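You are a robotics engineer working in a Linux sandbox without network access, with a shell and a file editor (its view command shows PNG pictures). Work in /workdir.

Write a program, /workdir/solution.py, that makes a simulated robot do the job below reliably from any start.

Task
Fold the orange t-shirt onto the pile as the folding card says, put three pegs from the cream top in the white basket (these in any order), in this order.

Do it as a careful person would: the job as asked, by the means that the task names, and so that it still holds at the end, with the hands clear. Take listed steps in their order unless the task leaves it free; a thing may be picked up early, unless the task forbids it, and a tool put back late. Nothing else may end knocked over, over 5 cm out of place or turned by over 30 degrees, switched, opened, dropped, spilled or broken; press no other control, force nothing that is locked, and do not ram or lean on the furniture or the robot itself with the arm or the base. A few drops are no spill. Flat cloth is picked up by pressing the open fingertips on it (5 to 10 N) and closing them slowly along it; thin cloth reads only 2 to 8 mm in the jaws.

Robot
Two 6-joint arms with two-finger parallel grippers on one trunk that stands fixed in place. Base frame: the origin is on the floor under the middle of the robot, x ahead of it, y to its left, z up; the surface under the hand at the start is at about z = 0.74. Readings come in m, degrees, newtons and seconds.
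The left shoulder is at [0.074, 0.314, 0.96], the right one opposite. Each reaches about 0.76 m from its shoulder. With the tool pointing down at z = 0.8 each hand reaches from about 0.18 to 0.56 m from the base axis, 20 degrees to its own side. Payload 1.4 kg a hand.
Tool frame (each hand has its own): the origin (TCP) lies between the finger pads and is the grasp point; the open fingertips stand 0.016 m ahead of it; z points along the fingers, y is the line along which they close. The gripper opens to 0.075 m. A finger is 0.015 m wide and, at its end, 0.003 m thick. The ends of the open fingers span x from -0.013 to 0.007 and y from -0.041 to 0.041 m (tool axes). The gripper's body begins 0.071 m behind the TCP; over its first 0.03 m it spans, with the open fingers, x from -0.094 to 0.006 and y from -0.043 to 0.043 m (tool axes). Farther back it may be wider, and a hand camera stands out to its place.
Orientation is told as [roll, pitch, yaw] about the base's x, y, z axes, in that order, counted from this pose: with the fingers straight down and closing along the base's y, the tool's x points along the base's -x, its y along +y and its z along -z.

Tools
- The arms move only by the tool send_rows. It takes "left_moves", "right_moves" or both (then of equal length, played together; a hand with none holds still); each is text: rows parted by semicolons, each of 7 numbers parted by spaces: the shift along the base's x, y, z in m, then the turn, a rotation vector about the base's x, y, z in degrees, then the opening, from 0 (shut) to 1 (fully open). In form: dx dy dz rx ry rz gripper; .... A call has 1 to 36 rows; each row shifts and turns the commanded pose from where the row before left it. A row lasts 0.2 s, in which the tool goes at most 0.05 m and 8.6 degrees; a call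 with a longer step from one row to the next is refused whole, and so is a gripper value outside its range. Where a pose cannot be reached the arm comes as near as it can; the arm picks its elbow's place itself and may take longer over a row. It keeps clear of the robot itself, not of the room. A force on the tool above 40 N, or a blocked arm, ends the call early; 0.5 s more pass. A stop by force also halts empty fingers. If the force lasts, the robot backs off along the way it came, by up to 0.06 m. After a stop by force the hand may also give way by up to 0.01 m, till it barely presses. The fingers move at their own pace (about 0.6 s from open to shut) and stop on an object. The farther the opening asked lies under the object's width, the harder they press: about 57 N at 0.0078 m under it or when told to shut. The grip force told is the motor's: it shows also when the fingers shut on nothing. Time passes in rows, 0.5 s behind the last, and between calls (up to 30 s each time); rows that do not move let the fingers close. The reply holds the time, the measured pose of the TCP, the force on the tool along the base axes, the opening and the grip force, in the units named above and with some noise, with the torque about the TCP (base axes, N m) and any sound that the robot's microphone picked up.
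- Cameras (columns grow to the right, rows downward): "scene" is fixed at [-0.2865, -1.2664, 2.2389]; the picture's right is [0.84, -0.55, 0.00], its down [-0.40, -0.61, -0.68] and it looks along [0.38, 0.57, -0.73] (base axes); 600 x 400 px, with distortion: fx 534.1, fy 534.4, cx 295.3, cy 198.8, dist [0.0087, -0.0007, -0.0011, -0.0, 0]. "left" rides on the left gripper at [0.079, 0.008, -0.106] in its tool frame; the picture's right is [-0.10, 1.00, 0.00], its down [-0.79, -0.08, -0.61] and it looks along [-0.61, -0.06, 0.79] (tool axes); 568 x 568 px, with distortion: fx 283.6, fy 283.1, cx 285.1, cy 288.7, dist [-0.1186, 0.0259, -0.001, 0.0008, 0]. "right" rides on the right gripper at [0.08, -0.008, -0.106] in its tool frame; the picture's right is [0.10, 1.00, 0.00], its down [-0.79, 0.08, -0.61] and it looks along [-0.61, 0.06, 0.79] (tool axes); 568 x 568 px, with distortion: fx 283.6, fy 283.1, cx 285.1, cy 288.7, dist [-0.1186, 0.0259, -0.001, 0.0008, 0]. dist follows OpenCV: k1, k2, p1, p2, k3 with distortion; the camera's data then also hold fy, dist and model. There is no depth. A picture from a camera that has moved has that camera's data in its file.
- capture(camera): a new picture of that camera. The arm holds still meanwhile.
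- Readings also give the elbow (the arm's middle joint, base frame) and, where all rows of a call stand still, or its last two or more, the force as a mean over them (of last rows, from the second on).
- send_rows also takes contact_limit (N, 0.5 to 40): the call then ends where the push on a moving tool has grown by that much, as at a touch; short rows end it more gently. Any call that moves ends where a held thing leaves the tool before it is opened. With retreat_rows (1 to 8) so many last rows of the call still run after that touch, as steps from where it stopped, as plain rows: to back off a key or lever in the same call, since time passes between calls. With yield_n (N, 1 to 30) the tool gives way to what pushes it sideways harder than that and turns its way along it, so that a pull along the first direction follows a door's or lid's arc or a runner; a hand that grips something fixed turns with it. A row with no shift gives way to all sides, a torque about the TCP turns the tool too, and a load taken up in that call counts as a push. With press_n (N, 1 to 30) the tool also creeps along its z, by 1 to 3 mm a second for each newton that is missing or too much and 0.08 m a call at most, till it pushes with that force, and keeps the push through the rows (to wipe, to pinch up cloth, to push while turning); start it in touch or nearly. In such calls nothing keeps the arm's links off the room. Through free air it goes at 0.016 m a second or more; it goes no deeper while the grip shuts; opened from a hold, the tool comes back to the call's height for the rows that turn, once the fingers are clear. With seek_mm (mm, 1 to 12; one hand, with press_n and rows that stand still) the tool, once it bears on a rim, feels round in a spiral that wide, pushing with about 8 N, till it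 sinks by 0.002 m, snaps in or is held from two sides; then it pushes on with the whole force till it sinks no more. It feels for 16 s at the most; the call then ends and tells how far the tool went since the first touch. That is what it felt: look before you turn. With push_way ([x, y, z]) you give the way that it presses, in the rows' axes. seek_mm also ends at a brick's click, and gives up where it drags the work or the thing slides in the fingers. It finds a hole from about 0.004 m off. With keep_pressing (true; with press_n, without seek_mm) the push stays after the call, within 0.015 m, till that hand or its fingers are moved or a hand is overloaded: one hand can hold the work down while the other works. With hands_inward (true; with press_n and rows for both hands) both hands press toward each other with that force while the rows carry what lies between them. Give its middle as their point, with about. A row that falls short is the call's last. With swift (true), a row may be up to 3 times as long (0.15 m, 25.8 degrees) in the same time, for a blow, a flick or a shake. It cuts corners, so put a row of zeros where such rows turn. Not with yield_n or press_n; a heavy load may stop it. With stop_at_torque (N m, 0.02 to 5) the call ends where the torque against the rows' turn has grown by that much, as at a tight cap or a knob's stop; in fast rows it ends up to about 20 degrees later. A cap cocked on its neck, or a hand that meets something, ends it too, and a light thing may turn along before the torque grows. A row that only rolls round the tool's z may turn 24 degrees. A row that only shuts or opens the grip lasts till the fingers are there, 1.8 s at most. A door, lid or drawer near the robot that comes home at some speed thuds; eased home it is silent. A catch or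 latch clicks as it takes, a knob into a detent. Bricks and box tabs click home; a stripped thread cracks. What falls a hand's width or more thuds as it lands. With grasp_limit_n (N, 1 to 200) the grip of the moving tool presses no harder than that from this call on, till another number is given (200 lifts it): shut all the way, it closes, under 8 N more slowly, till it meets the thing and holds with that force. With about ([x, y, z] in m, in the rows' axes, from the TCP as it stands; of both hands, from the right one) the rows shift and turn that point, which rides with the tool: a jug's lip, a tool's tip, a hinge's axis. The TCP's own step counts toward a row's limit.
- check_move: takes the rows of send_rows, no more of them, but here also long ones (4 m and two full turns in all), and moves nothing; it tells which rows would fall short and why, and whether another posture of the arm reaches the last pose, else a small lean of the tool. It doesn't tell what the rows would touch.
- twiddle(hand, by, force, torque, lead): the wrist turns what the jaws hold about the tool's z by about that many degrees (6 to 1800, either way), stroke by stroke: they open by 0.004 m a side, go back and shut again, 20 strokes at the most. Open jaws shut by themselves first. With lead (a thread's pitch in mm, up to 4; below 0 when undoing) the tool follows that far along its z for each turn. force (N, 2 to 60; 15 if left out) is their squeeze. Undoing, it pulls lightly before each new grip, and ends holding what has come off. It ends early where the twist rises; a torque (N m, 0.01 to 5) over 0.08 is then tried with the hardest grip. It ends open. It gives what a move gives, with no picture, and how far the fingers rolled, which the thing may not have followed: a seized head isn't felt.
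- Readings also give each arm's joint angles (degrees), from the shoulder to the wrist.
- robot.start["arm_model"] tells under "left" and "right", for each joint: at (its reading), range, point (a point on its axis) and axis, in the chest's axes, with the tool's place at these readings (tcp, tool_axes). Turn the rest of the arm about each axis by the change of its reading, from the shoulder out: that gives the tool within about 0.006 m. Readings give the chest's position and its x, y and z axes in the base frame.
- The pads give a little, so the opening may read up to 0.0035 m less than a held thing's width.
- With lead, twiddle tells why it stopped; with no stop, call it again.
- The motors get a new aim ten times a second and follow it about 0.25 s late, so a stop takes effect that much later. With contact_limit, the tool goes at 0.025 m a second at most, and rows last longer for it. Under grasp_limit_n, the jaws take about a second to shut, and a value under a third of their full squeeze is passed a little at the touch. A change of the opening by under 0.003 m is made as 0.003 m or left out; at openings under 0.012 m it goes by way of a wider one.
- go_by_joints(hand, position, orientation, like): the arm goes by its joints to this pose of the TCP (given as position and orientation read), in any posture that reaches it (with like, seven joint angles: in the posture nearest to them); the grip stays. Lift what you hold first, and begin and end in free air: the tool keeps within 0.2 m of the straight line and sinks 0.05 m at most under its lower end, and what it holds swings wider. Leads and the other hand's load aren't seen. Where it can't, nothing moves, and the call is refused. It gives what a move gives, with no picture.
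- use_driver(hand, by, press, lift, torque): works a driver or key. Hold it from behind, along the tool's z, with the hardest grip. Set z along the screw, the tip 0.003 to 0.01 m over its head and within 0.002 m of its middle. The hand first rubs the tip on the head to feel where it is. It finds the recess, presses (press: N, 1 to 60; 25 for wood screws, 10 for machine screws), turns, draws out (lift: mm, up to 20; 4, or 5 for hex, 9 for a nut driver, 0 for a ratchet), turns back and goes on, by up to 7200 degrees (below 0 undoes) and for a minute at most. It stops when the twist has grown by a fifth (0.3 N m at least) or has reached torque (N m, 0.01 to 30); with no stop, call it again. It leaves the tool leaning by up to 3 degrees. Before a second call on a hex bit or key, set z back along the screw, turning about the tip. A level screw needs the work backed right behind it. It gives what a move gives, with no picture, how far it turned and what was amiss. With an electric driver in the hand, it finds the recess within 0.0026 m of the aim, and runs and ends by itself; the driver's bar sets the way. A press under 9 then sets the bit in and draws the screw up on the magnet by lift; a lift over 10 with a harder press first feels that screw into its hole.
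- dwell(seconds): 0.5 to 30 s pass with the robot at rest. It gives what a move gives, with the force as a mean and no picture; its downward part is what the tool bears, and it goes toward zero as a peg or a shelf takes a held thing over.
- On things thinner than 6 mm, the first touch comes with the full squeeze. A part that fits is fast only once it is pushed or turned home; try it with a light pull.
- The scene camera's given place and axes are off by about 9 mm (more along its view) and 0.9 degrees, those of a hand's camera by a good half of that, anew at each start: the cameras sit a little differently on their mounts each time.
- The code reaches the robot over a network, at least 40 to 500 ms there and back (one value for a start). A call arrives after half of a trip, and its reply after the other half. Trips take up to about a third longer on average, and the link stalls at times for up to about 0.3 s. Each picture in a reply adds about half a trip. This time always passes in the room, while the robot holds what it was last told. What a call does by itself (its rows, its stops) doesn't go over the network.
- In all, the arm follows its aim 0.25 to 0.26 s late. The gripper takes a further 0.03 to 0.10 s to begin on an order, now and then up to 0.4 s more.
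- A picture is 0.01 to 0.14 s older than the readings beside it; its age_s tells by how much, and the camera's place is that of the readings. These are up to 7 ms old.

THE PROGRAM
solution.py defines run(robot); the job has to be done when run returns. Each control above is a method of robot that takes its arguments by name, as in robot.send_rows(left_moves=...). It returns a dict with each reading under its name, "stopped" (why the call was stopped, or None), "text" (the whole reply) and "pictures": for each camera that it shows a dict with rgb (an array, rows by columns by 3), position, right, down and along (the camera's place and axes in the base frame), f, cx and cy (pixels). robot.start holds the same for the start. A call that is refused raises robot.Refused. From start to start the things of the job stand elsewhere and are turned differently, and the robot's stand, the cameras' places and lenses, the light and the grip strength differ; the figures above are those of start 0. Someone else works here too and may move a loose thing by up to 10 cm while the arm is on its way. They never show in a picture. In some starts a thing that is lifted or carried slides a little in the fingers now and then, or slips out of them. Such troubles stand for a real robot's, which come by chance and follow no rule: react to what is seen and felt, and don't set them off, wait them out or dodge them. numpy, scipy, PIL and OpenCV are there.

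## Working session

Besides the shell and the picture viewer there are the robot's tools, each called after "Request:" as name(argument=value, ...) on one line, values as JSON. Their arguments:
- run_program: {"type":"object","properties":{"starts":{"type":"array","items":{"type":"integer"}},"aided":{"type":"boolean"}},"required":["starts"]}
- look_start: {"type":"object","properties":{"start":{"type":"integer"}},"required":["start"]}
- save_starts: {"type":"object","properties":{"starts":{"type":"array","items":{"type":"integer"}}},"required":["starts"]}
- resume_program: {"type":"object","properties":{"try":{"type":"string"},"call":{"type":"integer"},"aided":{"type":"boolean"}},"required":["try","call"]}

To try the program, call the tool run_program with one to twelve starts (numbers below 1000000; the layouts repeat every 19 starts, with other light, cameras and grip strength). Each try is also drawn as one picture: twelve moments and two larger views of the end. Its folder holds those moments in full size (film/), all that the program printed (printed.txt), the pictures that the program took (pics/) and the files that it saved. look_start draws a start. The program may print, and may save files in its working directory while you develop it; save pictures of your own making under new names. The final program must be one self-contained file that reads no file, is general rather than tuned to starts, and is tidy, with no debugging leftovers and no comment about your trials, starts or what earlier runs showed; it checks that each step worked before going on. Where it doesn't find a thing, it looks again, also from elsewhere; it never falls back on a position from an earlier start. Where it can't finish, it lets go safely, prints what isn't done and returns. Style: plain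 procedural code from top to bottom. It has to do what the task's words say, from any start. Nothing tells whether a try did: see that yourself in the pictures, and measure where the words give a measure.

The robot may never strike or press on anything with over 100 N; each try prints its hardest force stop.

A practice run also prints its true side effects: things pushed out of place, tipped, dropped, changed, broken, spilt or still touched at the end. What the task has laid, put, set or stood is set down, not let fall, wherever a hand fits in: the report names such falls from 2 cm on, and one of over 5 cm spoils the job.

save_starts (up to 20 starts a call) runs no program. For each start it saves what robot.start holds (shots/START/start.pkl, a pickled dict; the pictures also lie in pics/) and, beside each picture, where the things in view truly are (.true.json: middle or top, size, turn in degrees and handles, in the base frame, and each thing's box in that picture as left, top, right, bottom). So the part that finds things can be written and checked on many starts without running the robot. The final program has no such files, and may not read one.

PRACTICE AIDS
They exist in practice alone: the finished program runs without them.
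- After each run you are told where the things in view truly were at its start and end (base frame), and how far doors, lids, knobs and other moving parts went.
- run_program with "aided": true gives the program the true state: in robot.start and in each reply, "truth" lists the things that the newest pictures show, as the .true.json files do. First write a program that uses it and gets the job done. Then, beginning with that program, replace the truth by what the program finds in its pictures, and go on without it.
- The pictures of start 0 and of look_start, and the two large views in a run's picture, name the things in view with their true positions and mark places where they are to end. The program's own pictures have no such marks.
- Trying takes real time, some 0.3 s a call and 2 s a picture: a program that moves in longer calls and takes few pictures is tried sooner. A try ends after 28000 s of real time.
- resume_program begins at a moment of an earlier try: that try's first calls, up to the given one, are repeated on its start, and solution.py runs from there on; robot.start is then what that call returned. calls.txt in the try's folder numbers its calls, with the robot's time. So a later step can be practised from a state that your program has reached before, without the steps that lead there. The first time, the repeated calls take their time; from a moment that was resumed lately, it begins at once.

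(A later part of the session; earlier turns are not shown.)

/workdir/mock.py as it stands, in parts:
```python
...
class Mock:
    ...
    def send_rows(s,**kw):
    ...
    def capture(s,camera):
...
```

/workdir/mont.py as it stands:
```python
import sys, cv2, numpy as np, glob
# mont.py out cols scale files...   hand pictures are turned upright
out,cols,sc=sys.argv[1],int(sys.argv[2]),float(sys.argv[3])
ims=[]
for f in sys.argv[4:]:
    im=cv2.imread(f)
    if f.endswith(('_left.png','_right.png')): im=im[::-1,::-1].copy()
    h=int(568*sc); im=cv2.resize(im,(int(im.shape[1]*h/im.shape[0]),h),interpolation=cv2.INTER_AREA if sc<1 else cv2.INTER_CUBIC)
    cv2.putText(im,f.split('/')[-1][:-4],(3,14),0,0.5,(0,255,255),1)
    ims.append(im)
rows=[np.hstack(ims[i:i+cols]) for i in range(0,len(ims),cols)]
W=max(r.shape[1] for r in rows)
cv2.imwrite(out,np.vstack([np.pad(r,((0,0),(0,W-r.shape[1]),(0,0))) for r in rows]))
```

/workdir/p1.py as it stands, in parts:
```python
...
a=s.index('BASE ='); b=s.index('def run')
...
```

View /workdir/v/a.png

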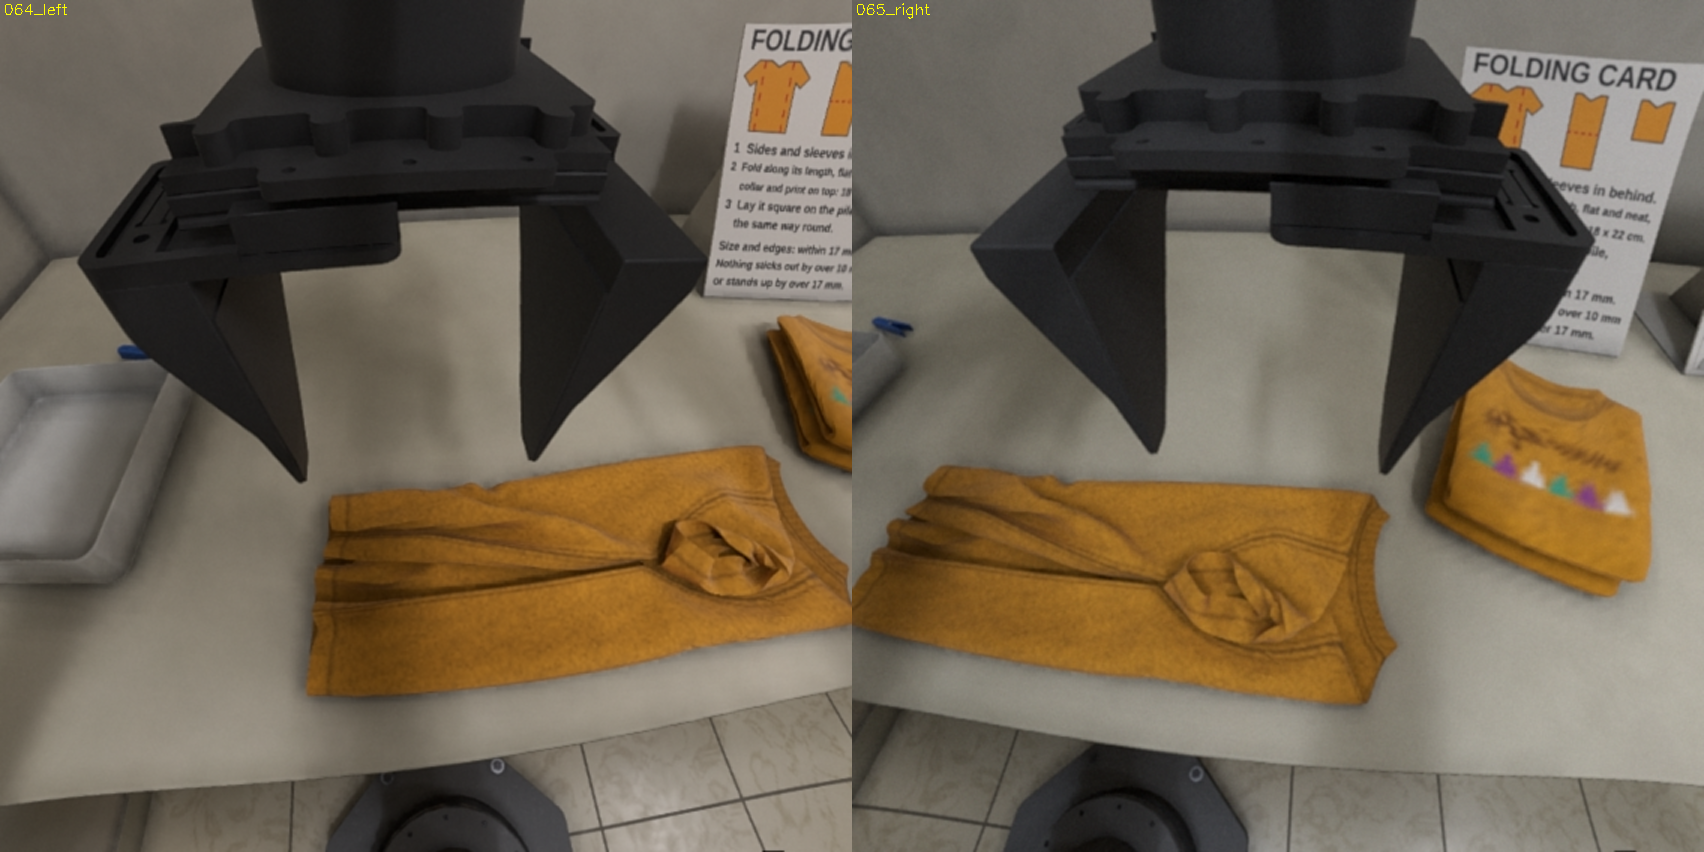

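```bash
cd /workdir && sed -n 28,72p runs/036_start244/calls.txt | tr '\n' ';'; echo; sed -n 28,72p runs/036_start246/calls.txt | tr '\n' ';'; echo; sed -n 1085,1098p final.py; sed -n 229,332p final.py; cat replay.py | head -40
```

```text
28 30.3 s capture;29 34.1 s send_rows;30 35.7 s send_rows;31 37.5 s send_rows;32 41.2 s send_rows;33 43.5 s send_rows;34 46.9 s send_rows;35 47.0 s capture;36 47.1 s capture;37 50.5 s send_rows;38 52.1 s send_rows;39 54.6 s send_rows;40 55.4 s send_rows;41 56.4 s send_rows;42 59.0 s send_rows;43 59.2 s capture;44 59.4 s capture;45 63.4 s send_rows;46 65.1 s send_rows;47 66.9 s send_rows;48 70.8 s send_rows;49 73.0 s send_rows;50 76.4 s send_rows;51 76.5 s capture;52 76.7 s capture;53 81.7 s send_rows;54 83.3 s send_rows;55 87.6 s send_rows;56 88.4 s send_rows;57 89.6 s send_rows;58 90.9 s send_rows;59 93.6 s send_rows;60 93.6 s capture;61 93.8 s capture;62 98.6 s send_rows;63 100.2 s send_rows;64 102.0 s send_rows;65 103.2 s send_rows;66 105.7 s send_rows;67 105.8 s capture;68 105.9 s capture;69 109.7 s send_rows;70 112.0 s send_rows;71 116.3 s send_rows;72 116.4 s capture;
28 35.1 s capture;29 39.6 s send_rows;30 41.4 s send_rows;31 43.1 s send_rows;32 47.1 s send_rows;33 49.7 s send_rows;34 53.5 s send_rows;35 53.7 s capture;36 54.0 s capture;37 57.3 s send_rows;38 59.1 s send_rows;39 61.2 s send_rows;40 62.2 s send_rows;41 63.3 s send_rows;42 66.1 s send_rows;43 66.3 s capture;44 66.6 s capture;45 71.2 s send_rows;46 72.9 s send_rows;47 74.7 s send_rows;48 78.5 s send_rows;49 80.8 s send_rows;50 84.5 s send_rows;51 84.8 s capture;52 85.1 s capture;53 93.7 s send_rows;54 95.4 s send_rows;55 100.7 s send_rows;56 101.6 s send_rows;57 103.0 s send_rows;58 104.4 s send_rows;59 107.6 s send_rows;60 107.8 s capture;61 108.2 s capture;62 113.2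 s send_rows;63 114.9 s send_rows;64 117.1 s send_rows;65 118.6 s send_rows;66 121.2 s send_rows;67 121.4 s capture;68 121.8 s capture;69 125.6 s send_rows;70 128.1 s send_rows;71 131.9 s send_rows;72 132.1 s capture;
# For the hem's corner and the sleeve's tip:
#   spot, inward, slants: where to pinch, which way to move in where that fails, and the yaws to try, best first
#   hold, least: how far from the spot the pinch truly holds the cloth, and how wide the jaws then read at least
#   along: the stretch of the shirt's length that this part covers
#   crease, near, slanted: how far out the crease is to lie, and how much farther on the near side and per slant
#   rest, mirror: how high the fingers let go, and how far they turn a slanted pinch back on the way
HEM_GRASP = {"spot": np.array([0.013, 0.1525]), "inward": np.array([0.0, -1.0]), "slants": (0.0, 0.2, -0.2, 0.4, -0.4),
             "hold": np.array([0.001, -0.032]), "least": 0.002, "along": (-0.02, 0.2),
             "crease": 0.085, "near": 0.006, "slanted": 0.0, "rest": 0.007, "mirror": 2.0}
SLEEVE_GRASP = {"spot": np.array([0.3335, 0.2385]), "inward": np.array([-0.7, -0.7]),
                "slants": (0.28, 0.0, 0.5, -0.26, 0.7, -0.52),
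                "hold": np.array([0.003, -0.0385]), "least": THINNEST, "along": (0.24, 0.44),
                "crease": 0.098, "near": 0.0, "slanted": 0.035, "rest": 0.016, "mirror": 0.0}

def note_stop(job, hands=HANDS):
    """A stop leaves the hands, also one that stood still, commanded to where they are."""
    for hand in hands:
        take_reading(job[hand], job["reply"], hand)
        job[hand]["goal"] = true_pose(job, hand)


def row_text(rows):
    return "; ".join(" ".join(f"{value:.5f}" for value in row) for row in rows)


def play(job, paths, **options):
    """Sends a row for each (fingertips, axes, opening[, push]) of each hand's path; tells whether all were run."""
    commands = {hand: [job[hand]["command"] + (job[hand]["grip"],)]
                + [command_for(job[hand], tip, axes, *push) + (grip,) for tip, axes, grip, *push in path]
                for hand, path in paths.items()}
    rows = {hand: [] for hand in paths}
    for i in range(len(next(iter(paths.values())))):
        steps = {hand: np.r_[c[i + 1][0] - c[i][0], np.degrees(turn_vector(c[i + 1][1] @ c[i][1].T))]
                 for hand, c in commands.items()}
        parts = int(max(max(np.linalg.norm(s[:3]) / 0.049, np.linalg.norm(s[3:]) / 8.5) for s in steps.values())) + 1
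        for hand, step in steps.items():
            grips = np.linspace(commands[hand][i][2], commands[hand][i + 1][2], parts + 1)[1:]
            rows[hand] += [np.r_[step / parts, np.clip(grip, 0, 1)] for grip in grips]
    whole = True
    for first in range(0, len(next(iter(rows.values()))), 36):
        reply = job["robot"].send_rows(**{hand + "_moves": row_text(rows[hand][first:first + 36]) for hand in rows},
                                       **options)
        job["reply"] = reply
        astray = "approached as far" in reply["text"]
        whole = not reply["stopped"] and not astray
        if not whole:
            break
    for hand, path in paths.items():
        arm = job[hand]
        arm["command"], arm["grip"], arm["goal"] = commands[hand][-1][:2], path[-1][2], path[-1][:2]
        arm["astray"] = arm["astray"] or astray
    if not whole:
        note_stop(job, HANDS if reply["stopped"] else paths)
    return whole


def find_commands(job, hands):
    """After a call that fell short, reckons the commanded poses anew from where the hands rest in free air."""
    for hand in hands:
        arm = job[hand]
        if arm["astray"]:
            arm["aim"], arm["goal"], arm["astray"] = read_joints(job["reply"], hand), true_pose(job, hand), False
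            arm["command"] = forward(arm, arm["aim"] + arm["drag"])[:2]


def carry(job, paths):
    """As play, but goes on from where a passing stop has left the hands."""
    for _ in range(3):
        if play(job, paths):
            return True
        if "blocked" in (job["reply"]["stopped"] or ""):
            break
        gaps = sum(np.linalg.norm([pose[0] - job[hand]["goal"][0] for pose in path], axis=1)
                   for hand, path in paths.items())
        paths = {hand: path[int(gaps.argmin()):] for hand, path in paths.items()}
    return False


def shortfall(job, hand):
    return job[hand]["goal"][0] - true_pose(job, hand)[0]


def trim(job, hands, weights=1.0):
    """Adds to the coming commands what the soft joints have fallen short of the goal."""
    for hand in hands:
        job[hand]["trim"] = job[hand]["trim"] + np.clip(shortfall(job, hand) * weights, -0.015, 0.015)


def between(first, second, share):
    return (first[0] + share * (second[0] - first[0]),
            turn(share * turn_vector(second[1] @ first[1].T)) @ first[1], first[2] + share * (second[2] - first[2]))


def lay_out(job, legs):
    """legs is a list of (speed in m a row, {hand: (fingertips, axes, opening)}); None keeps what was before."""
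    hands = [hand for hand in HANDS if any(hand in goals for _, goals in legs)]
    now = {hand: job[hand]["goal"] + (job[hand]["grip"],) for hand in hands}
    paths = {hand: [] for hand in hands}
    for speed, goals in legs:
        then = {hand: tuple(old if new is None else new for old, new in zip(now[hand], goals.get(hand, now[hand])))
                for hand in hands}
        count = 1 + int(max(max(np.linalg.norm(then[hand][0] - now[hand][0]) / speed,
                                np.linalg.norm(turn_vector(then[hand][1] @ now[hand][1].T)) / 0.125) for hand in hands))
        for hand in hands:
            paths[hand] += [between(now[hand], then[hand], (i + 1) / count) for i in range(count)]
        now = then
    return paths


def move(job, *legs):
    """Moves the hands in straight lines, leg by leg; tells whether they got through."""
    paths = lay_out(job, legs)
    for hand in paths:
        job[hand]["trim"] = np.zeros(3)
    return carry(job, paths)


# ---------------------------------------------------------------- the cameras
# replay.py program.py run... : feeds a try's recorded replies to a program; prints a digest of the calls it makes
import sys,os,pickle,json,glob,hashlib,importlib.util,numpy as np,cv2,time
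class Refused(Exception): pass
class Over(BaseException): pass
def pic(f):
    p={k:(np.array(v,float) if isinstance(v,list) else v) for k,v in json.load(open(f[:-3]+'json')).items()}; p['rgb']=cv2.imread(f)[...,::-1].copy(); return p
class Replay:
    Refused=Refused
    def __init__(s,run):
        s.run=run; s.L=pickle.load(open(run+'/log.pkl','rb')); s.i=0; s.calls=[]; s.worst=(0,0)
        s.start=dict(s.L[0][2],pictures={c:pic(f'{run}/pics/000_{c}.png') for c in('left','right','scene')}); s.start.pop('truth',None)
        s.files=[f for f in sorted(glob.glob(run+'/pics/*.png')) if not os.path.basename(f).startswith('000')]
    def step(s,name,kw):
        s.i+=1; s.calls.append((name,sorted(kw.items())))
        if s.i>=len(s.L) or s.L[s.i][0]!=name: print('  diverged at call',s.i,name); raise Over
        old=s.L[s.i][1]
        for k in kw:
            if 'moves' in k and k in old:
                a,b=(np.array([r.split() for r in t.split(';')],float)[:,:3].sum(0) for t in (kw[k],old[k])); s.worst=max(s.worst,(round(1000*np.linalg.norm(a-b),1),s.i))
        return {k:v for k,v in s.L[s.i][2].items() if k!='truth'}
    def send_rows(s,**kw): return s.step('send_rows',kw)
    def capture(s,**kw):
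        r=s.step('capture',kw); f=s.files.pop(0); assert kw['camera'] in f,(f,kw); r['pictures']={kw['camera']:pic(f)}; return r
for run in sys.argv[2:]:
    spec=importlib.util.spec_from_file_location('sol',sys.argv[1]); M=importlib.util.module_from_spec(spec); spec.loader.exec_module(M)
    R=Replay(run); t=time.time()
    try: M.run(R)
    except Over: pass
    print(run,R.i,'of',len(R.L)-1,'worst',R.worst,hashlib.md5(repr(R.calls).encode()).hexdigest()[:8],'cpu',round(time.time()-t))
```

```bash
cd /workdir && cat > solution.py <<'E'
def run(robot):
    print(robot.start["text"])
    for name in ("left", "right", "scene"):
        robot.capture(camera=name)
E
```

```text
(no output)
```

Request:
resume_program(try="036_start244", call=48)

```text
start 244: the program ran to its end; ended at 71 s after 3 calls; force stops 0; side effects: prize shirt is still touched; picture: runs/037_start244/film.png
truly, at the start (base frame, m): orange t-shirt middle [0.515, -0.141, 0.742], its own corners (two of the hem, then the upper outer ends) [[0.334, 0.079, 0.742], [0.666, 0.101, 0.742], [0.775, -0.239, 0.743], [0.271, -0.272, 0.743]], the middle of its top edge [0.529, -0.343, 0.742], 100% lying open; peg middle [0.419, 0.52, 0.746], turned -2.0 degrees; white basket top [0.48, 0.338, 0.744], turned -93.0 degrees; peg middle [0.647, 0.316, 0.746], turned -105.0 degrees; peg middle [0.275, -0.62, 0.746], turned 6.0 degrees; folded orange t-shirt middle [0.482, -0.506, 0.771], turned -112.0 degrees; folded orange t-shirt middle [0.48, -0.498, 0.75], turned -115.0 degrees; white basket middle [0.48, 0.338, 0.765], turned -93.0 degrees; blue scrap tray middle [0.33, -0.76, 0.751], turned -90.0 degrees
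truly, at the end (base frame, m): orange t-shirt middle [0.365, -0.137, 0.747], its own corners (two of the hem, then the upper outer ends) [[0.337, 0.094, 0.755], [0.415, 0.087, 0.744], [0.354, -0.245, 0.747], [0.391, -0.243, 0.756]], the middle of its top edge [0.363, -0.335, 0.742], 52% lying open; peg middle [0.419, 0.52, 0.746], turned -2.0 degrees; white basket top [0.48, 0.338, 0.744], turned -93.0 degrees; peg middle [0.647, 0.316, 0.746], turned -105.0 degrees; peg middle [0.275, -0.62, 0.746], turned 6.0 degrees; white basket middle [0.48, 0.338, 0.765], turned -93.0 degrees; folded orange t-shirt middle [0.48, -0.498, 0.75], turned -115.0 degrees; folded orange t-shirt middle [0.482, -0.506, 0.771], turned -112.0 degrees; nine key cap middle [0.426, -0.321, 0.388], turned -97.0 degrees; eight key cap middle [0.481, -0.321, 0.388], turned -93.0 degrees; zero key cap middle [0.426, -0.379, 0.388], turned -90.0 degrees; three key cap middle [0.481, -0.379, 0.388], turned -86.0 degrees; six key cap middle [0.426, -0.437, 0.388], turned -83.0 degrees; four key cap middle [0.481, -0.437, 0.388], turned -98.0 degrees
t: 70.8
left_position: [0.4041, 0.0794, 0.7615]
left_orientation: [0.5, -2.3, -88.8]
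left_force: [2.0, -1.0, 2.8]
left_moment: [-0.01, 0.07, -0.05]
left_width: 0.0021
left_gripper_force: 58.1
left_joint angles: [36.9, 47.3, 0.0, 88.9, 41.9, 88.6, -51.8]
left_elbow: [0.2311, 0.1711, 1.1391]
right_position: [0.3476, -0.2468, 0.77]
right_orientation: [2.2, 1.8, 71.6]
right_force: [0.5, -1.1, 1.1]
right_moment: [0.07, 0.07, 0.08]
right_width: 0.0016
right_gripper_force: 46.9
right_joint angles: [17.6, 29.8, 0.0, 119.5, 33.4, 90.2, -54.0]
right_elbow: [0.2039, -0.254, 1.189]
left joints allow a turn about the tool's z of: [60.0, -170.0]
right joints allow a turn about the tool's z of: [180.0, -60.0]
chest position: [-0.0, -0.0002, 0.96]
chest axes: [[1.0, 0.0, 0.0], [0.0, 1.0, 0.0], [0.0, 0.0, 1.0]]
```

```bash
cd /workdir; cp solution.py probe.py; cp final.py solution.py; ls runs | tail -2
```

```text
036_start246
037_start244
```

```bash
cd /workdir && ls runs/037_start244/pics | grep png | tr '\n' ' '; P=runs/037_start244/pics; F=$(ls $P/*.png | tail -3); python3 mont.py v/a.png 3 1.05 $F
```

```text
062_left.png 063_right.png 064_scene.png 
```

View /workdir/v/a.png

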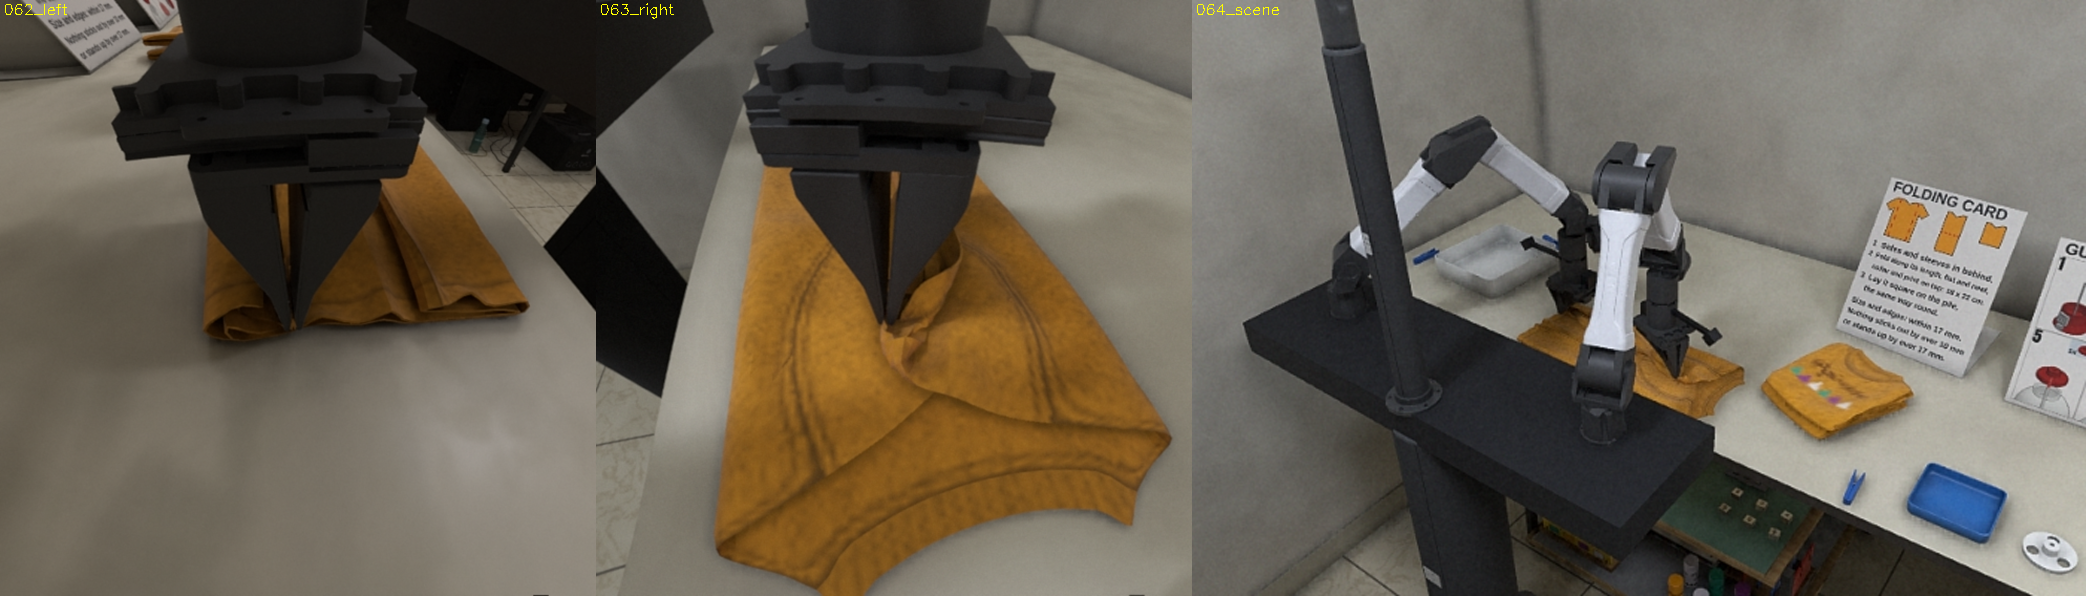

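```bash
cd /workdir && ls runs/*/log.pkl | wc -l; cat hg.py | head -60; cat hg2.py | head -40; python3 - <<'E'
import pickle
L=pickle.load(open('runs/034_start222/log.pkl','rb'))
for i in range(28,54):
    n,kw,r=L[i][:3]
    print(i,n,{k:v for k,v in kw.items() if 'moves' not in k},r.get('left_width'),r.get('right_width'),r.get('left_gripper_force'),r.get('right_gripper_force'),'truth' in r, len(L[i]))
print([t for t in L[35][2]['truth']][:2])
E
```

```text
146
# hg.py runs: the hanging packet seen from each hand, drawn on the upright plane v=+-.09
import pickle,sys,numpy as np,cv2
from core import *
T=[]
for run in sys.argv[1:]:
    S=pickle.load(open(run+'/shots.pkl','rb')); V={v['name']:v for t,v in S if t=='hanging'}
    if len(V)<2: continue
    job=pickle.load(open(f'{run}/mark_end.pkl','rb'))[1]; tips={}
    for h in HANDS:
        tcp,ax=true_forward(job[h],V[h]['q'])[:2]; tips[h]=tcp+TIP*ax[:,2]
    mid=(tips['left']+tips['right'])/2; f=np.r_[mid[:2],bearing(tips['left']-tips['right'])-np.pi/2]
    for h in HANDS:
        u,z=np.meshgrid(np.arange(-.12,.12,.0011),np.arange(.03,-.27,-.0011))
        P=np.dstack([to_world(f,np.stack([u,0*u+SIDE[h]*.09],-1)),mid[2]+z]); px=project(V[h],P).astype(np.float32)
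        im=cv2.remap(V[h]['rgb'],px[...,0],px[...,1],cv2.INTER_LINEAR)
        cv2.line(im,(0,int(.195/.0011)),(30,int(.195/.0011)),(0,255,255)); cv2.line(im,(109,0),(109,300),(0,255,255))
        m=cv2.remap(orange_mask(V[h]),px[...,0],px[...,1],cv2.INTER_NEAREST)
        n,lab=cv2.connectedComponents(m); k=lab[int(.11/.0011),60:190]; k=np.bincount(k[k>0]).argmax(); low=z[lab==k].min()
        cv2.putText(im,run.split('start')[-1]+' '+h+' %.0f'%(low*1000),(3,265),0,0.5,(0,255,255),1); T.append(im)
while len(T)%8: T.append(T[0]*0)
cv2.imwrite('v/a.png',np.vstack([np.hstack(T[i:i+8]) for i in range(0,len(T),8)])[:,:,::-1])
import pickle,sys,numpy as np,cv2,re
from core import *
for run in sys.argv[1:]:
    S=pickle.load(open(run+'/shots.pkl','rb')); V={v['name']:v for t,v in S if t=='hanging'}
    if 'left' not in V or 'right' not in V: continue
    job=pickle.load(open(f'{run}/mark_end.pkl','rb'))[1]; tips={}
    for h in HANDS:
        tcp,ax=true_forward(job[h],V[h]['q'])[:2]; tips[h]=tcp+TIP*ax[:,2]
    mid=(tips['left']+tips['right'])/2; f=np.r_[mid[:2],bearing(tips['left']-tips['right'])-np.pi/2]; out=[]
    for h in HANDS:
        u,z=np.meshgrid(np.arange(-.12,.12,.002),np.arange(-.05,-.27,-.002))
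        P=np.dstack([to_world(f,np.stack([u,0*u+SIDE[h]*.09],-1)),mid[2]+z]); px=project(V[h],P).astype(np.float32)
        m=cv2.remap(orange_mask(V[h]),px[...,0],px[...,1],cv2.INTER_NEAREST)
        n,lab=cv2.connectedComponents(m); k=lab[:30,30:100]; k=np.bincount(k[k>0]).argmax(); low=z[lab==k].min(); ul=u[(lab==k)&(z<low+.02)].mean()
        cam=np.r_[to_frame(f,V[h]['place']),V[h]['place'][2]-mid[2]]
        out+=[round(low*1000),round(ul*1000),(cam*1000).round().tolist()]
    t=open(run+'/say.txt').read(); d=re.findall(r'^DONE (.*)',t,re.M); w=re.findall(r'^hanging (.*)',t,re.M)
    print(run[5:8],run[-2:],out,'dz',round(1000*(tips['left'][2]-tips['right'][2])),w[0][:18],d[0] if d else '')
28 capture {'camera': 'right'} None None None None True 3
29 send_rows {} 0.0361 0.0364 0.0 0.1 True 3
30 send_rows {} 0.0361 0.0364 0.1 0.0 True 3
31 send_rows {'grasp_limit_n': 50} 0.002 0.0025 59.4 60.3 True 3
32 send_rows {} 0.002 0.0025 59.8 59.3 True 3
33 send_rows {} 0.023 0.0227 0.0 0.1 True 3
34 send_rows {} 0.0748 0.0745 0.0 0.0 True 3
35 capture {'camera': 'left'} None None None None True 3
36 capture {'camera': 'right'} None None None None True 3
37 send_rows {} 0.0078 0.0073 0.1 0.1 True 3
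38 send_rows {} 0.0078 0.0073 0.3 0.1 True 3
39 send_rows {} 0.0078 0.0073 0.0 0.0 True 3
40 send_rows {} 0.0078 0.0073 0.0 0.2 True 3
41 send_rows {} 0.0078 0.0073 0.1 0.1 True 3
42 send_rows {} 0.0748 0.075 0.0 0.0 True 3
43 capture {'camera': 'left'} None None None None True 3
44 capture {'camera': 'right'} None None None None True 3
45 send_rows {} 0.0364 0.0361 0.0 0.0 True 3
46 send_rows {} 0.0361 0.0358 0.0 0.0 True 3
47 send_rows {'grasp_limit_n': 50} 0.0017 0.0031 59.4 59.8 True 3
48 send_rows {} 0.0017 0.0031 59.9 59.6 True 3
49 send_rows {} 0.0227 0.0221 0.1 0.0 True 3
50 send_rows {} 0.0748 0.0745 0.0 0.1 True 3
51 capture {'camera': 'left'} None None None None True 3
52 capture {'camera': 'right'} None None None None True 3
53 send_rows {} 0.0081 0.0084 0.1 0.0 True 3
[{'name': 'orange t-shirt', 'centre': [0.48, -0.128, 0.745], 'corners': [[0.407, -0.373, 0.744], [0.645, -0.34, 0.742], [0.683, 0.015, 0.742], [0.334, 0.045, 0.749]], 'top_z': 0.769, 'own_corners': [[0.645, -0.34, 0.742], [0.473, -0.352, 0.762], [0.428, -0.023, 0.763], [0.683, 0.015, 0.742]], 'lies_open': 0.78, 'neck': [0.421, 0.065, 0.742]}, {'name': 'peg', 'centre': [0.236, 0.353, 0.746], 'size': [0.072, 0.017, 0.012], 'yaw': 96.0, 'tilt': 0, 'foot_top_z': [0.74, 0.752]}]
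```

```bash
cd /workdir && cat > hw.py <<'E'
import pickle,glob,sys,numpy as np
rows=[]
for f in sorted(glob.glob('runs/*/log.pkl')):
    run=f.split('/')[1]
    if int(run[:3])<18: continue
    L=pickle.load(open(f,'rb'))
    def shirt(r):
        for t in r.get('truth') or []:
            if t['name']=='orange t-shirt' and 'own_corners' in t: return t
    s0=shirt(L[0][2])
    if not s0 or s0.get('lies_open',0)<.95: continue
    hem='left' if np.mean([c[1] for c in s0['own_corners'][:2]])>s0['centre'][1] else 'right'
    k=0; i=0; shuts=[]
    for i,(n,kw,r) in enumerate(L):
        if n=='send_rows' and kw.get('grasp_limit_n') in (50,200) and hem+'_moves' in kw: shuts.append((i,r[hem+'_width'],r[hem+'_gripper_force']))
        if n=='capture' and shuts and L[i-1][0]!='capture':
            t=shirt(r) or shirt(L[i+1][2])
            if t:
                c=np.array(t['own_corners']); nk=np.array(t['neck'])
                rows.append((run,k,hem,[round(1000*w,1) for _,w,_ in shuts],c[:2],nk))
            shuts=[]; k+=1
            if k==2: break
for run,k,hem,w,c,nk in rows:
    print(run[:3],run[9:],k,hem[0],w,'dist',round(1000*np.linalg.norm(c[0,:2]-c[1,:2])),'z',(1000*c[:,2]-740).round().astype(int).tolist())
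E
python3 hw.py | column -c 200
```

```text
bash: column: command not found
```

```bash
cd /workdir && python3 hw.py | paste - - - | sed 's/dist //g'
```

```text
018 27 0 l [2.8] 194 z [14, 2]	018 27 1 l [2.8] 70 z [13, 20]	018 40 0 r [6.0] 195 z [2, 18]
018 40 1 r [3.4] 76 z [23, 18]	018 60 0 l [2.8] 198 z [15, 2]	018 60 1 l [2.5] 77 z [16, 20]
019 27 0 l [3.1] 267 z [42, 2]	019 27 1 l [5.0] 135 z [17, 33]	019 33 0 r [3.4] 276 z [2, 30]
019 33 1 r [2.5] 135 z [30, 25]	019 36 0 r [4.0] 268 z [2, 41]	019 36 1 r [3.4] 114 z [29, 17]
019 38 0 r [2.5] 263 z [2, 41]	019 38 1 r [3.2] 125 z [34, 16]	019 40 0 r [3.4] 268 z [2, 37]
019 40 1 r [3.4] 120 z [32, 19]	019 60 0 l [3.0] 268 z [43, 2]	019 60 1 l [2.5] 121 z [15, 34]
020 20 0 r [2.4] 190 z [2, 27]	020 20 1 r [4.7, 4.7] 37 z [17, 16]	020 24 0 l [3.1] 187 z [16, 2]
020 24 1 l [3.4, 3.4] 50 z [14, 18]	020 26 0 l [2.6] 194 z [10, 2]	020 26 1 l [2.6] 61 z [14, 29]
020 29 0 r [2.8] 183 z [2, 16]	020 29 1 r [3.2] 58 z [15, 15]	020 31 0 r [3.2] 174 z [2, 19]
020 31 1 r [3.2] 55 z [17, 17]	020 42 0 r [2.3] 182 z [2, 14]	020 42 1 r [3.1] 41 z [21, 14]
021 43 0 l [3.2] 185 z [24, 2]	021 43 1 l [4.1, 4.1] 25 z [24, 17]	021 45 0 l [3.0] 175 z [24, 2]
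021 45 1 l [2.7] 36 z [15, 28]	021 47 0 l [2.2] 193 z [14, 2]	021 47 1 l [1.7] 83 z [15, 9]
021 48 0 r [2.4] 184 z [2, 16]	021 48 1 r [3.0] 60 z [12, 16]	021 51 0 r [2.5] 175 z [2, 17]
021 51 1 r [3.1] 17 z [16, 17]	021 54 0 l [2.7] 185 z [16, 2]	021 54 1 l [3.2] 48 z [16, 20]
022 21 0 r [2.4] 180 z [2, 19]	022 21 1 r [3.2] 37 z [21, 18]	022 28 0 l [2.9] 182 z [30, 2]
022 28 1 l [2.2] 66 z [23, 16]	022 32 0 r [3.0] 173 z [2, 20]	022 32 1 r [3.3] 34 z [21, 19]
022 50 0 r [2.7] 181 z [2, 17]	022 50 1 r [3.2] 34 z [26, 18]	022 62 0 l [3.2] 178 z [25, 2]
022 62 1 l [4.1, 4.1] 28 z [19, 18]	022 64 0 l [2.1] 197 z [15, 2]	022 64 1 l [3.2] 41 z [20, 20]
023 21 0 r [2.8] 185 z [2, 17]	023 21 1 r [3.5] 56 z [15, 17]	023 28 0 l [2.9] 181 z [20, 2]
023 28 1 l [2.9] 54 z [14, 18]	023 32 0 r [2.6] 173 z [2, 16]	023 32 1 r [3.3] 20 z [27, 14]
023 50 0 r [4.6, 4.6] 180 z [2, 18]	023 50 1 r [3.0] 39 z [15, 17]	023 62 0 l [3.2] 178 z [24, 2]
023 62 1 l [2.9] 27 z [17, 18]	023 64 0 l [2.9] 184 z [18, 2]	023 64 1 l [2.9] 56 z [17, 18]
024 19 0 r [3.3] 179 z [2, 18]	024 19 1 r [3.3] 28 z [12, 19]	024 22 0 l [2.9] 173 z [14, 2]
024 22 1 l [2.7] 33 z [13, 17]	024 26 0 l [2.6] 190 z [18, 2]	024 26 1 l [2.2] 53 z [15, 18]
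024 29 0 r [2.8] 181 z [2, 17]	024 29 1 r [3.2] 46 z [17, 15]	024 31 0 r [3.5] 175 z [2, 22]
024 31 1 r [3.2] 46 z [21, 20]	024 35 0 l [3.0] 167 z [17, 2]	024 35 1 l [3.3] 30 z [19, 21]
025 39 0 r [2.2] 184 z [2, 18]	025 39 1 r [3.4] 69 z [24, 18]	025 52 0 r [2.2] 197 z [2, 14]
025 52 1 r [2.5] 101 z [15, 13]	025 55 0 r [2.6] 179 z [2, 16]	025 55 1 r [3.1] 67 z [18, 16]
025 59 0 r [2.3] 187 z [2, 17]	025 59 1 r [4.6, 3.9] 48 z [25, 16]	025 66 0 l [2.8] 193 z [24, 2]
025 66 1 l [1.7, 2.0] 73 z [19, 12]	025 81 0 l [2.3] 184 z [15, 2]	025 81 1 l [2.7] 35 z [14, 17]
026 25 0 l [2.9] 178 z [17, 2]	026 25 1 l [3.2] 29 z [20, 23]	026 30 0 r [2.2] 197 z [2, 15]
026 30 1 r [3.4] 57 z [23, 15]	026 46 0 l [2.9] 177 z [15, 2]	026 46 1 l [3.4] 38 z [15, 22]
026 53 0 l [3.0] 171 z [17, 2]	026 53 1 l [4.6, 3.4] 41 z [17, 22]	026 70 0 r [3.2] 166 z [2, 26]
026 70 1 r [2.9] 29 z [25, 18]	026 71 0 r [2.3] 201 z [2, 15]	026 71 1 r [2.8] 66 z [20, 14]
027 46 0 l [2.9] 177 z [15, 2]	027 46 1 l [3.4] 38 z [15, 22]	028 46 0 l [2.9] 177 z [15, 2]
028 46 1 l [3.4] 38 z [15, 22]	029 118 0 r [2.8] 184 z [2, 18]	029 118 1 r [2.8] 53 z [22, 19]
029 151 0 l [3.2] 176 z [27, 2]	029 151 1 l [3.2] 33 z [28, 32]	029 78 0 r [2.7] 192 z [2, 19]
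029 78 1 r [3.2] 42 z [25, 19]	029 89 0 r [3.4] 197 z [2, 18]	029 89 1 r [3.4] 39 z [16, 19]
029 90 0 r [2.9] 205 z [2, 16]	029 90 1 r [2.4] 88 z [11, 20]	029 91 0 l [3.0] 186 z [16, 2]
029 91 1 l [2.7] 68 z [16, 18]	030 100 0 l [3.1] 184 z [16, 2]	030 100 1 l [2.2] 60 z [16, 10]
030 77 0 r [2.4] 198 z [2, 21]	030 77 1 r [3.4] 33 z [25, 15]	030 83 0 l [3.4] 189 z [28, 2]
030 83 1 l [2.2] 70 z [20, 16]	030 85 0 l [2.9] 191 z [23, 2]	030 85 1 l [2.2] 49 z [20, 20]
030 86 0 r [2.2] 201 z [2, 16]	030 86 1 r [3.2] 78 z [16, 16]	030 88 0 r [2.6] 194 z [2, 19]
030 88 1 r [4.3, 3.2] 65 z [22, 17]	031 105 0 r [2.2] 196 z [2, 19]	031 105 1 r [3.2] 60 z [14, 22]
031 109 0 r [2.5] 200 z [2, 20]	031 109 1 r [2.9] 53 z [21, 19]	031 110 0 l [2.3] 185 z [14, 2]
031 110 1 l [4.2, 3.4] 57 z [14, 28]	031 119 0 l [2.4] 200 z [11, 2]	031 119 1 l [2.1] 64 z [11, 17]
031 137 0 r [2.9] 187 z [2, 24]	031 137 1 r [3.2] 56 z [24, 17]	031 170 0 l [2.7] 188 z [17, 2]
031 170 1 l [3.2] 37 z [17, 22]	032 114 0 r [3.4] 182 z [2, 23]	032 114 1 r [3.1] 36 z [25, 19]
032 116 0 r [2.4] 199 z [2, 17]	032 116 1 r [3.2] 62 z [24, 17]	032 117 0 l [3.1] 159 z [14, 2]
032 117 1 l [4.3, 3.1] 30 z [14, 22]	032 120 0 l [3.0] 186 z [24, 2]	032 120 1 l [3.3] 56 z [15, 17]
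032 130 0 l [2.5] 205 z [15, 2]	032 130 1 l [3.4] 51 z [15, 22]	032 138 0 l [3.1] 186 z [25, 2]
032 138 1 l [2.7] 50 z [18, 25]	034 200 0 r [2.8] 189 z [2, 24]	034 200 1 r [3.0] 64 z [19, 22]
034 211 0 r [2.9] 194 z [2, 18]	034 211 1 r [3.4] 60 z [17, 19]	034 214 0 l [2.8] 192 z [17, 2]
034 214 1 l [2.8] 49 z [19, 29]	034 215 0 l [3.2] 187 z [16, 2]	034 215 1 l [3.2] 52 z [16, 17]
034 222 0 r [2.5] 172 z [2, 22]	034 222 1 r [3.1] 31 z [20, 16]	034 226 0 r [3.2] 178 z [2, 17]
034 226 1 r [3.0] 51 z [15, 17]		
```

```bash
cd /workdir && cat > solution.py <<'E'
def run(robot):
    print(robot.start["text"])
    robot.capture(camera="left")
    for rows in ("-0.004 0 0.012 0 0 0 0", "-0.012 0 0.012 0 0 0 0", "-0.016 0 0.008 0 0 0 0"):
        r = robot.send_rows(left_moves=rows, right_moves=rows)
        print(r["left_position"], r["left_width"])
        robot.capture(camera="left")
E
```

```text
(no output)
```

Request:
resume_program(try="036_start244", call=47)

```text
start 244: the program ran to its end; ended at 70 s after 7 calls; force stops 0; side effects: prize shirt is still touched; picture: runs/038_start244/film.png
truly, at the start (base frame, m): orange t-shirt middle [0.515, -0.141, 0.742], its own corners (two of the hem, then the upper outer ends) [[0.334, 0.079, 0.742], [0.666, 0.101, 0.742], [0.775, -0.239, 0.743], [0.271, -0.272, 0.743]], the middle of its top edge [0.529, -0.343, 0.742], 100% lying open; peg middle [0.419, 0.52, 0.746], turned -2.0 degrees; white basket top [0.48, 0.338, 0.744], turned -93.0 degrees; peg middle [0.647, 0.316, 0.746], turned -105.0 degrees; peg middle [0.275, -0.62, 0.746], turned 6.0 degrees; folded orange t-shirt middle [0.482, -0.506, 0.771], turned -112.0 degrees; folded orange t-shirt middle [0.48, -0.498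, 0.75], turned -115.0 degrees; white basket middle [0.48, 0.338, 0.765], turned -93.0 degrees; blue scrap tray middle [0.33, -0.76, 0.751], turned -90.0 degrees
truly, at the end (base frame, m): orange t-shirt middle [0.39, -0.137, 0.745], its own corners (two of the hem, then the upper outer ends) [[0.337, 0.093, 0.755], [0.478, 0.094, 0.741], [0.544, -0.257, 0.74], [0.403, -0.246, 0.759]], the middle of its top edge [0.36, -0.337, 0.742], 70% lying open; peg middle [0.419, 0.52, 0.746], turned -2.0 degrees; white basket top [0.48, 0.338, 0.744], turned -93.0 degrees; peg middle [0.647, 0.316, 0.746], turned -105.0 degrees; peg middle [0.275, -0.62, 0.746], turned 6.0 degrees; folded orange t-shirt middle [0.48, -0.498, 0.75], turned -115.0 degrees; white basket middle [0.48, 0.338, 0.765], turned -93.0 degrees; folded orange t-shirt middle [0.482, -0.506, 0.771], turned -112.0 degrees; folding card middle [0.769, -0.555, 0.881], turned -95.0 degrees; keypad cover middle [0.606, -0.315, 0.392], turned -90.0 degrees; eight key cap middle [0.481, -0.321, 0.388], turned -93.0 degrees; nine key cap middle [0.426, -0.321, 0.388], turned -97.0 degrees; three key cap middle [0.481, -0.379, 0.388], turned -86.0 degrees; green kit board middle [0.631, -0.145, 0.46], turned -90.0 degrees; zero key cap middle [0.426, -0.379, 0.388], turned -90.0 degrees; four key cap middle [0.481, -0.437, 0.388], turned -98.0 degrees
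t: 66.9
left_position: [0.5004, 0.0743, 0.7562]
left_orientation: [-1.1, -2.1, -89.5]
left_force: [5.3, -3.4, 12.0]
left_mean force: [3.54, -2.19, 11.03]
left_moment: [0.04, 0.12, 0.06]
left_width: 0.0021
left_gripper_force: 58.3
left_joint angles: [30.7, 70.5, 0.0, 44.8, 64.6, 87.6, -58.8]
left_elbow: [0.291, 0.1629, 1.048]
right_position: [0.5757, -0.2591, 0.7548]
right_orientation: [4.4, -20.9, 70.4]
right_force: [-3.2, 0.0, 11.6]
right_mean force: [-5.11, -0.06, 10.61]
right_moment: [0.0, -0.02, 0.02]
right_width: 0.0016
right_gripper_force: 47.2
right_joint angles: [2.2, 70.8, 0.0, 43.7, 61.7, 69.0, -68.3]
right_elbow: [0.3289, -0.29, 1.0468]
left joints allow a turn about the tool's z of: [50.0, -40.0]
right joints allow a turn about the tool's z of: [30.0, -40.0]
chest position: [-0.0004, -0.0002, 0.96]
chest axes: [[1.0, 0.0, 0.0004], [0.0, 1.0, 0.0], [-0.0004, 0.0, 1.0]]
[0.4993, 0.0741, 0.7572] 0.0021
[0.4851, 0.0777, 0.7582] 0.0021
[0.4646, 0.079, 0.7585] 0.0021
```

```bash
cd /workdir; cp solution.py probe.py; cp final.py solution.py; R=$(ls -d runs/* | tail -1); python3 - $R <<'E'
import sys,glob,cv2,numpy as np
ims=[cv2.resize(cv2.imread(f)[::-1,::-1][200:420,150:430],None,fx=3,fy=3,interpolation=cv2.INTER_CUBIC) for f in sorted(glob.glob(sys.argv[1]+'/pics/*left.png'))[-4:]]
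ims=[np.clip(i*1.5,0,255).astype(np.uint8) for i in ims]
cv2.imwrite('v/a.png',np.vstack([np.hstack(ims[:2]),np.hstack(ims[2:])]))
E
```

```text
(no output)
```

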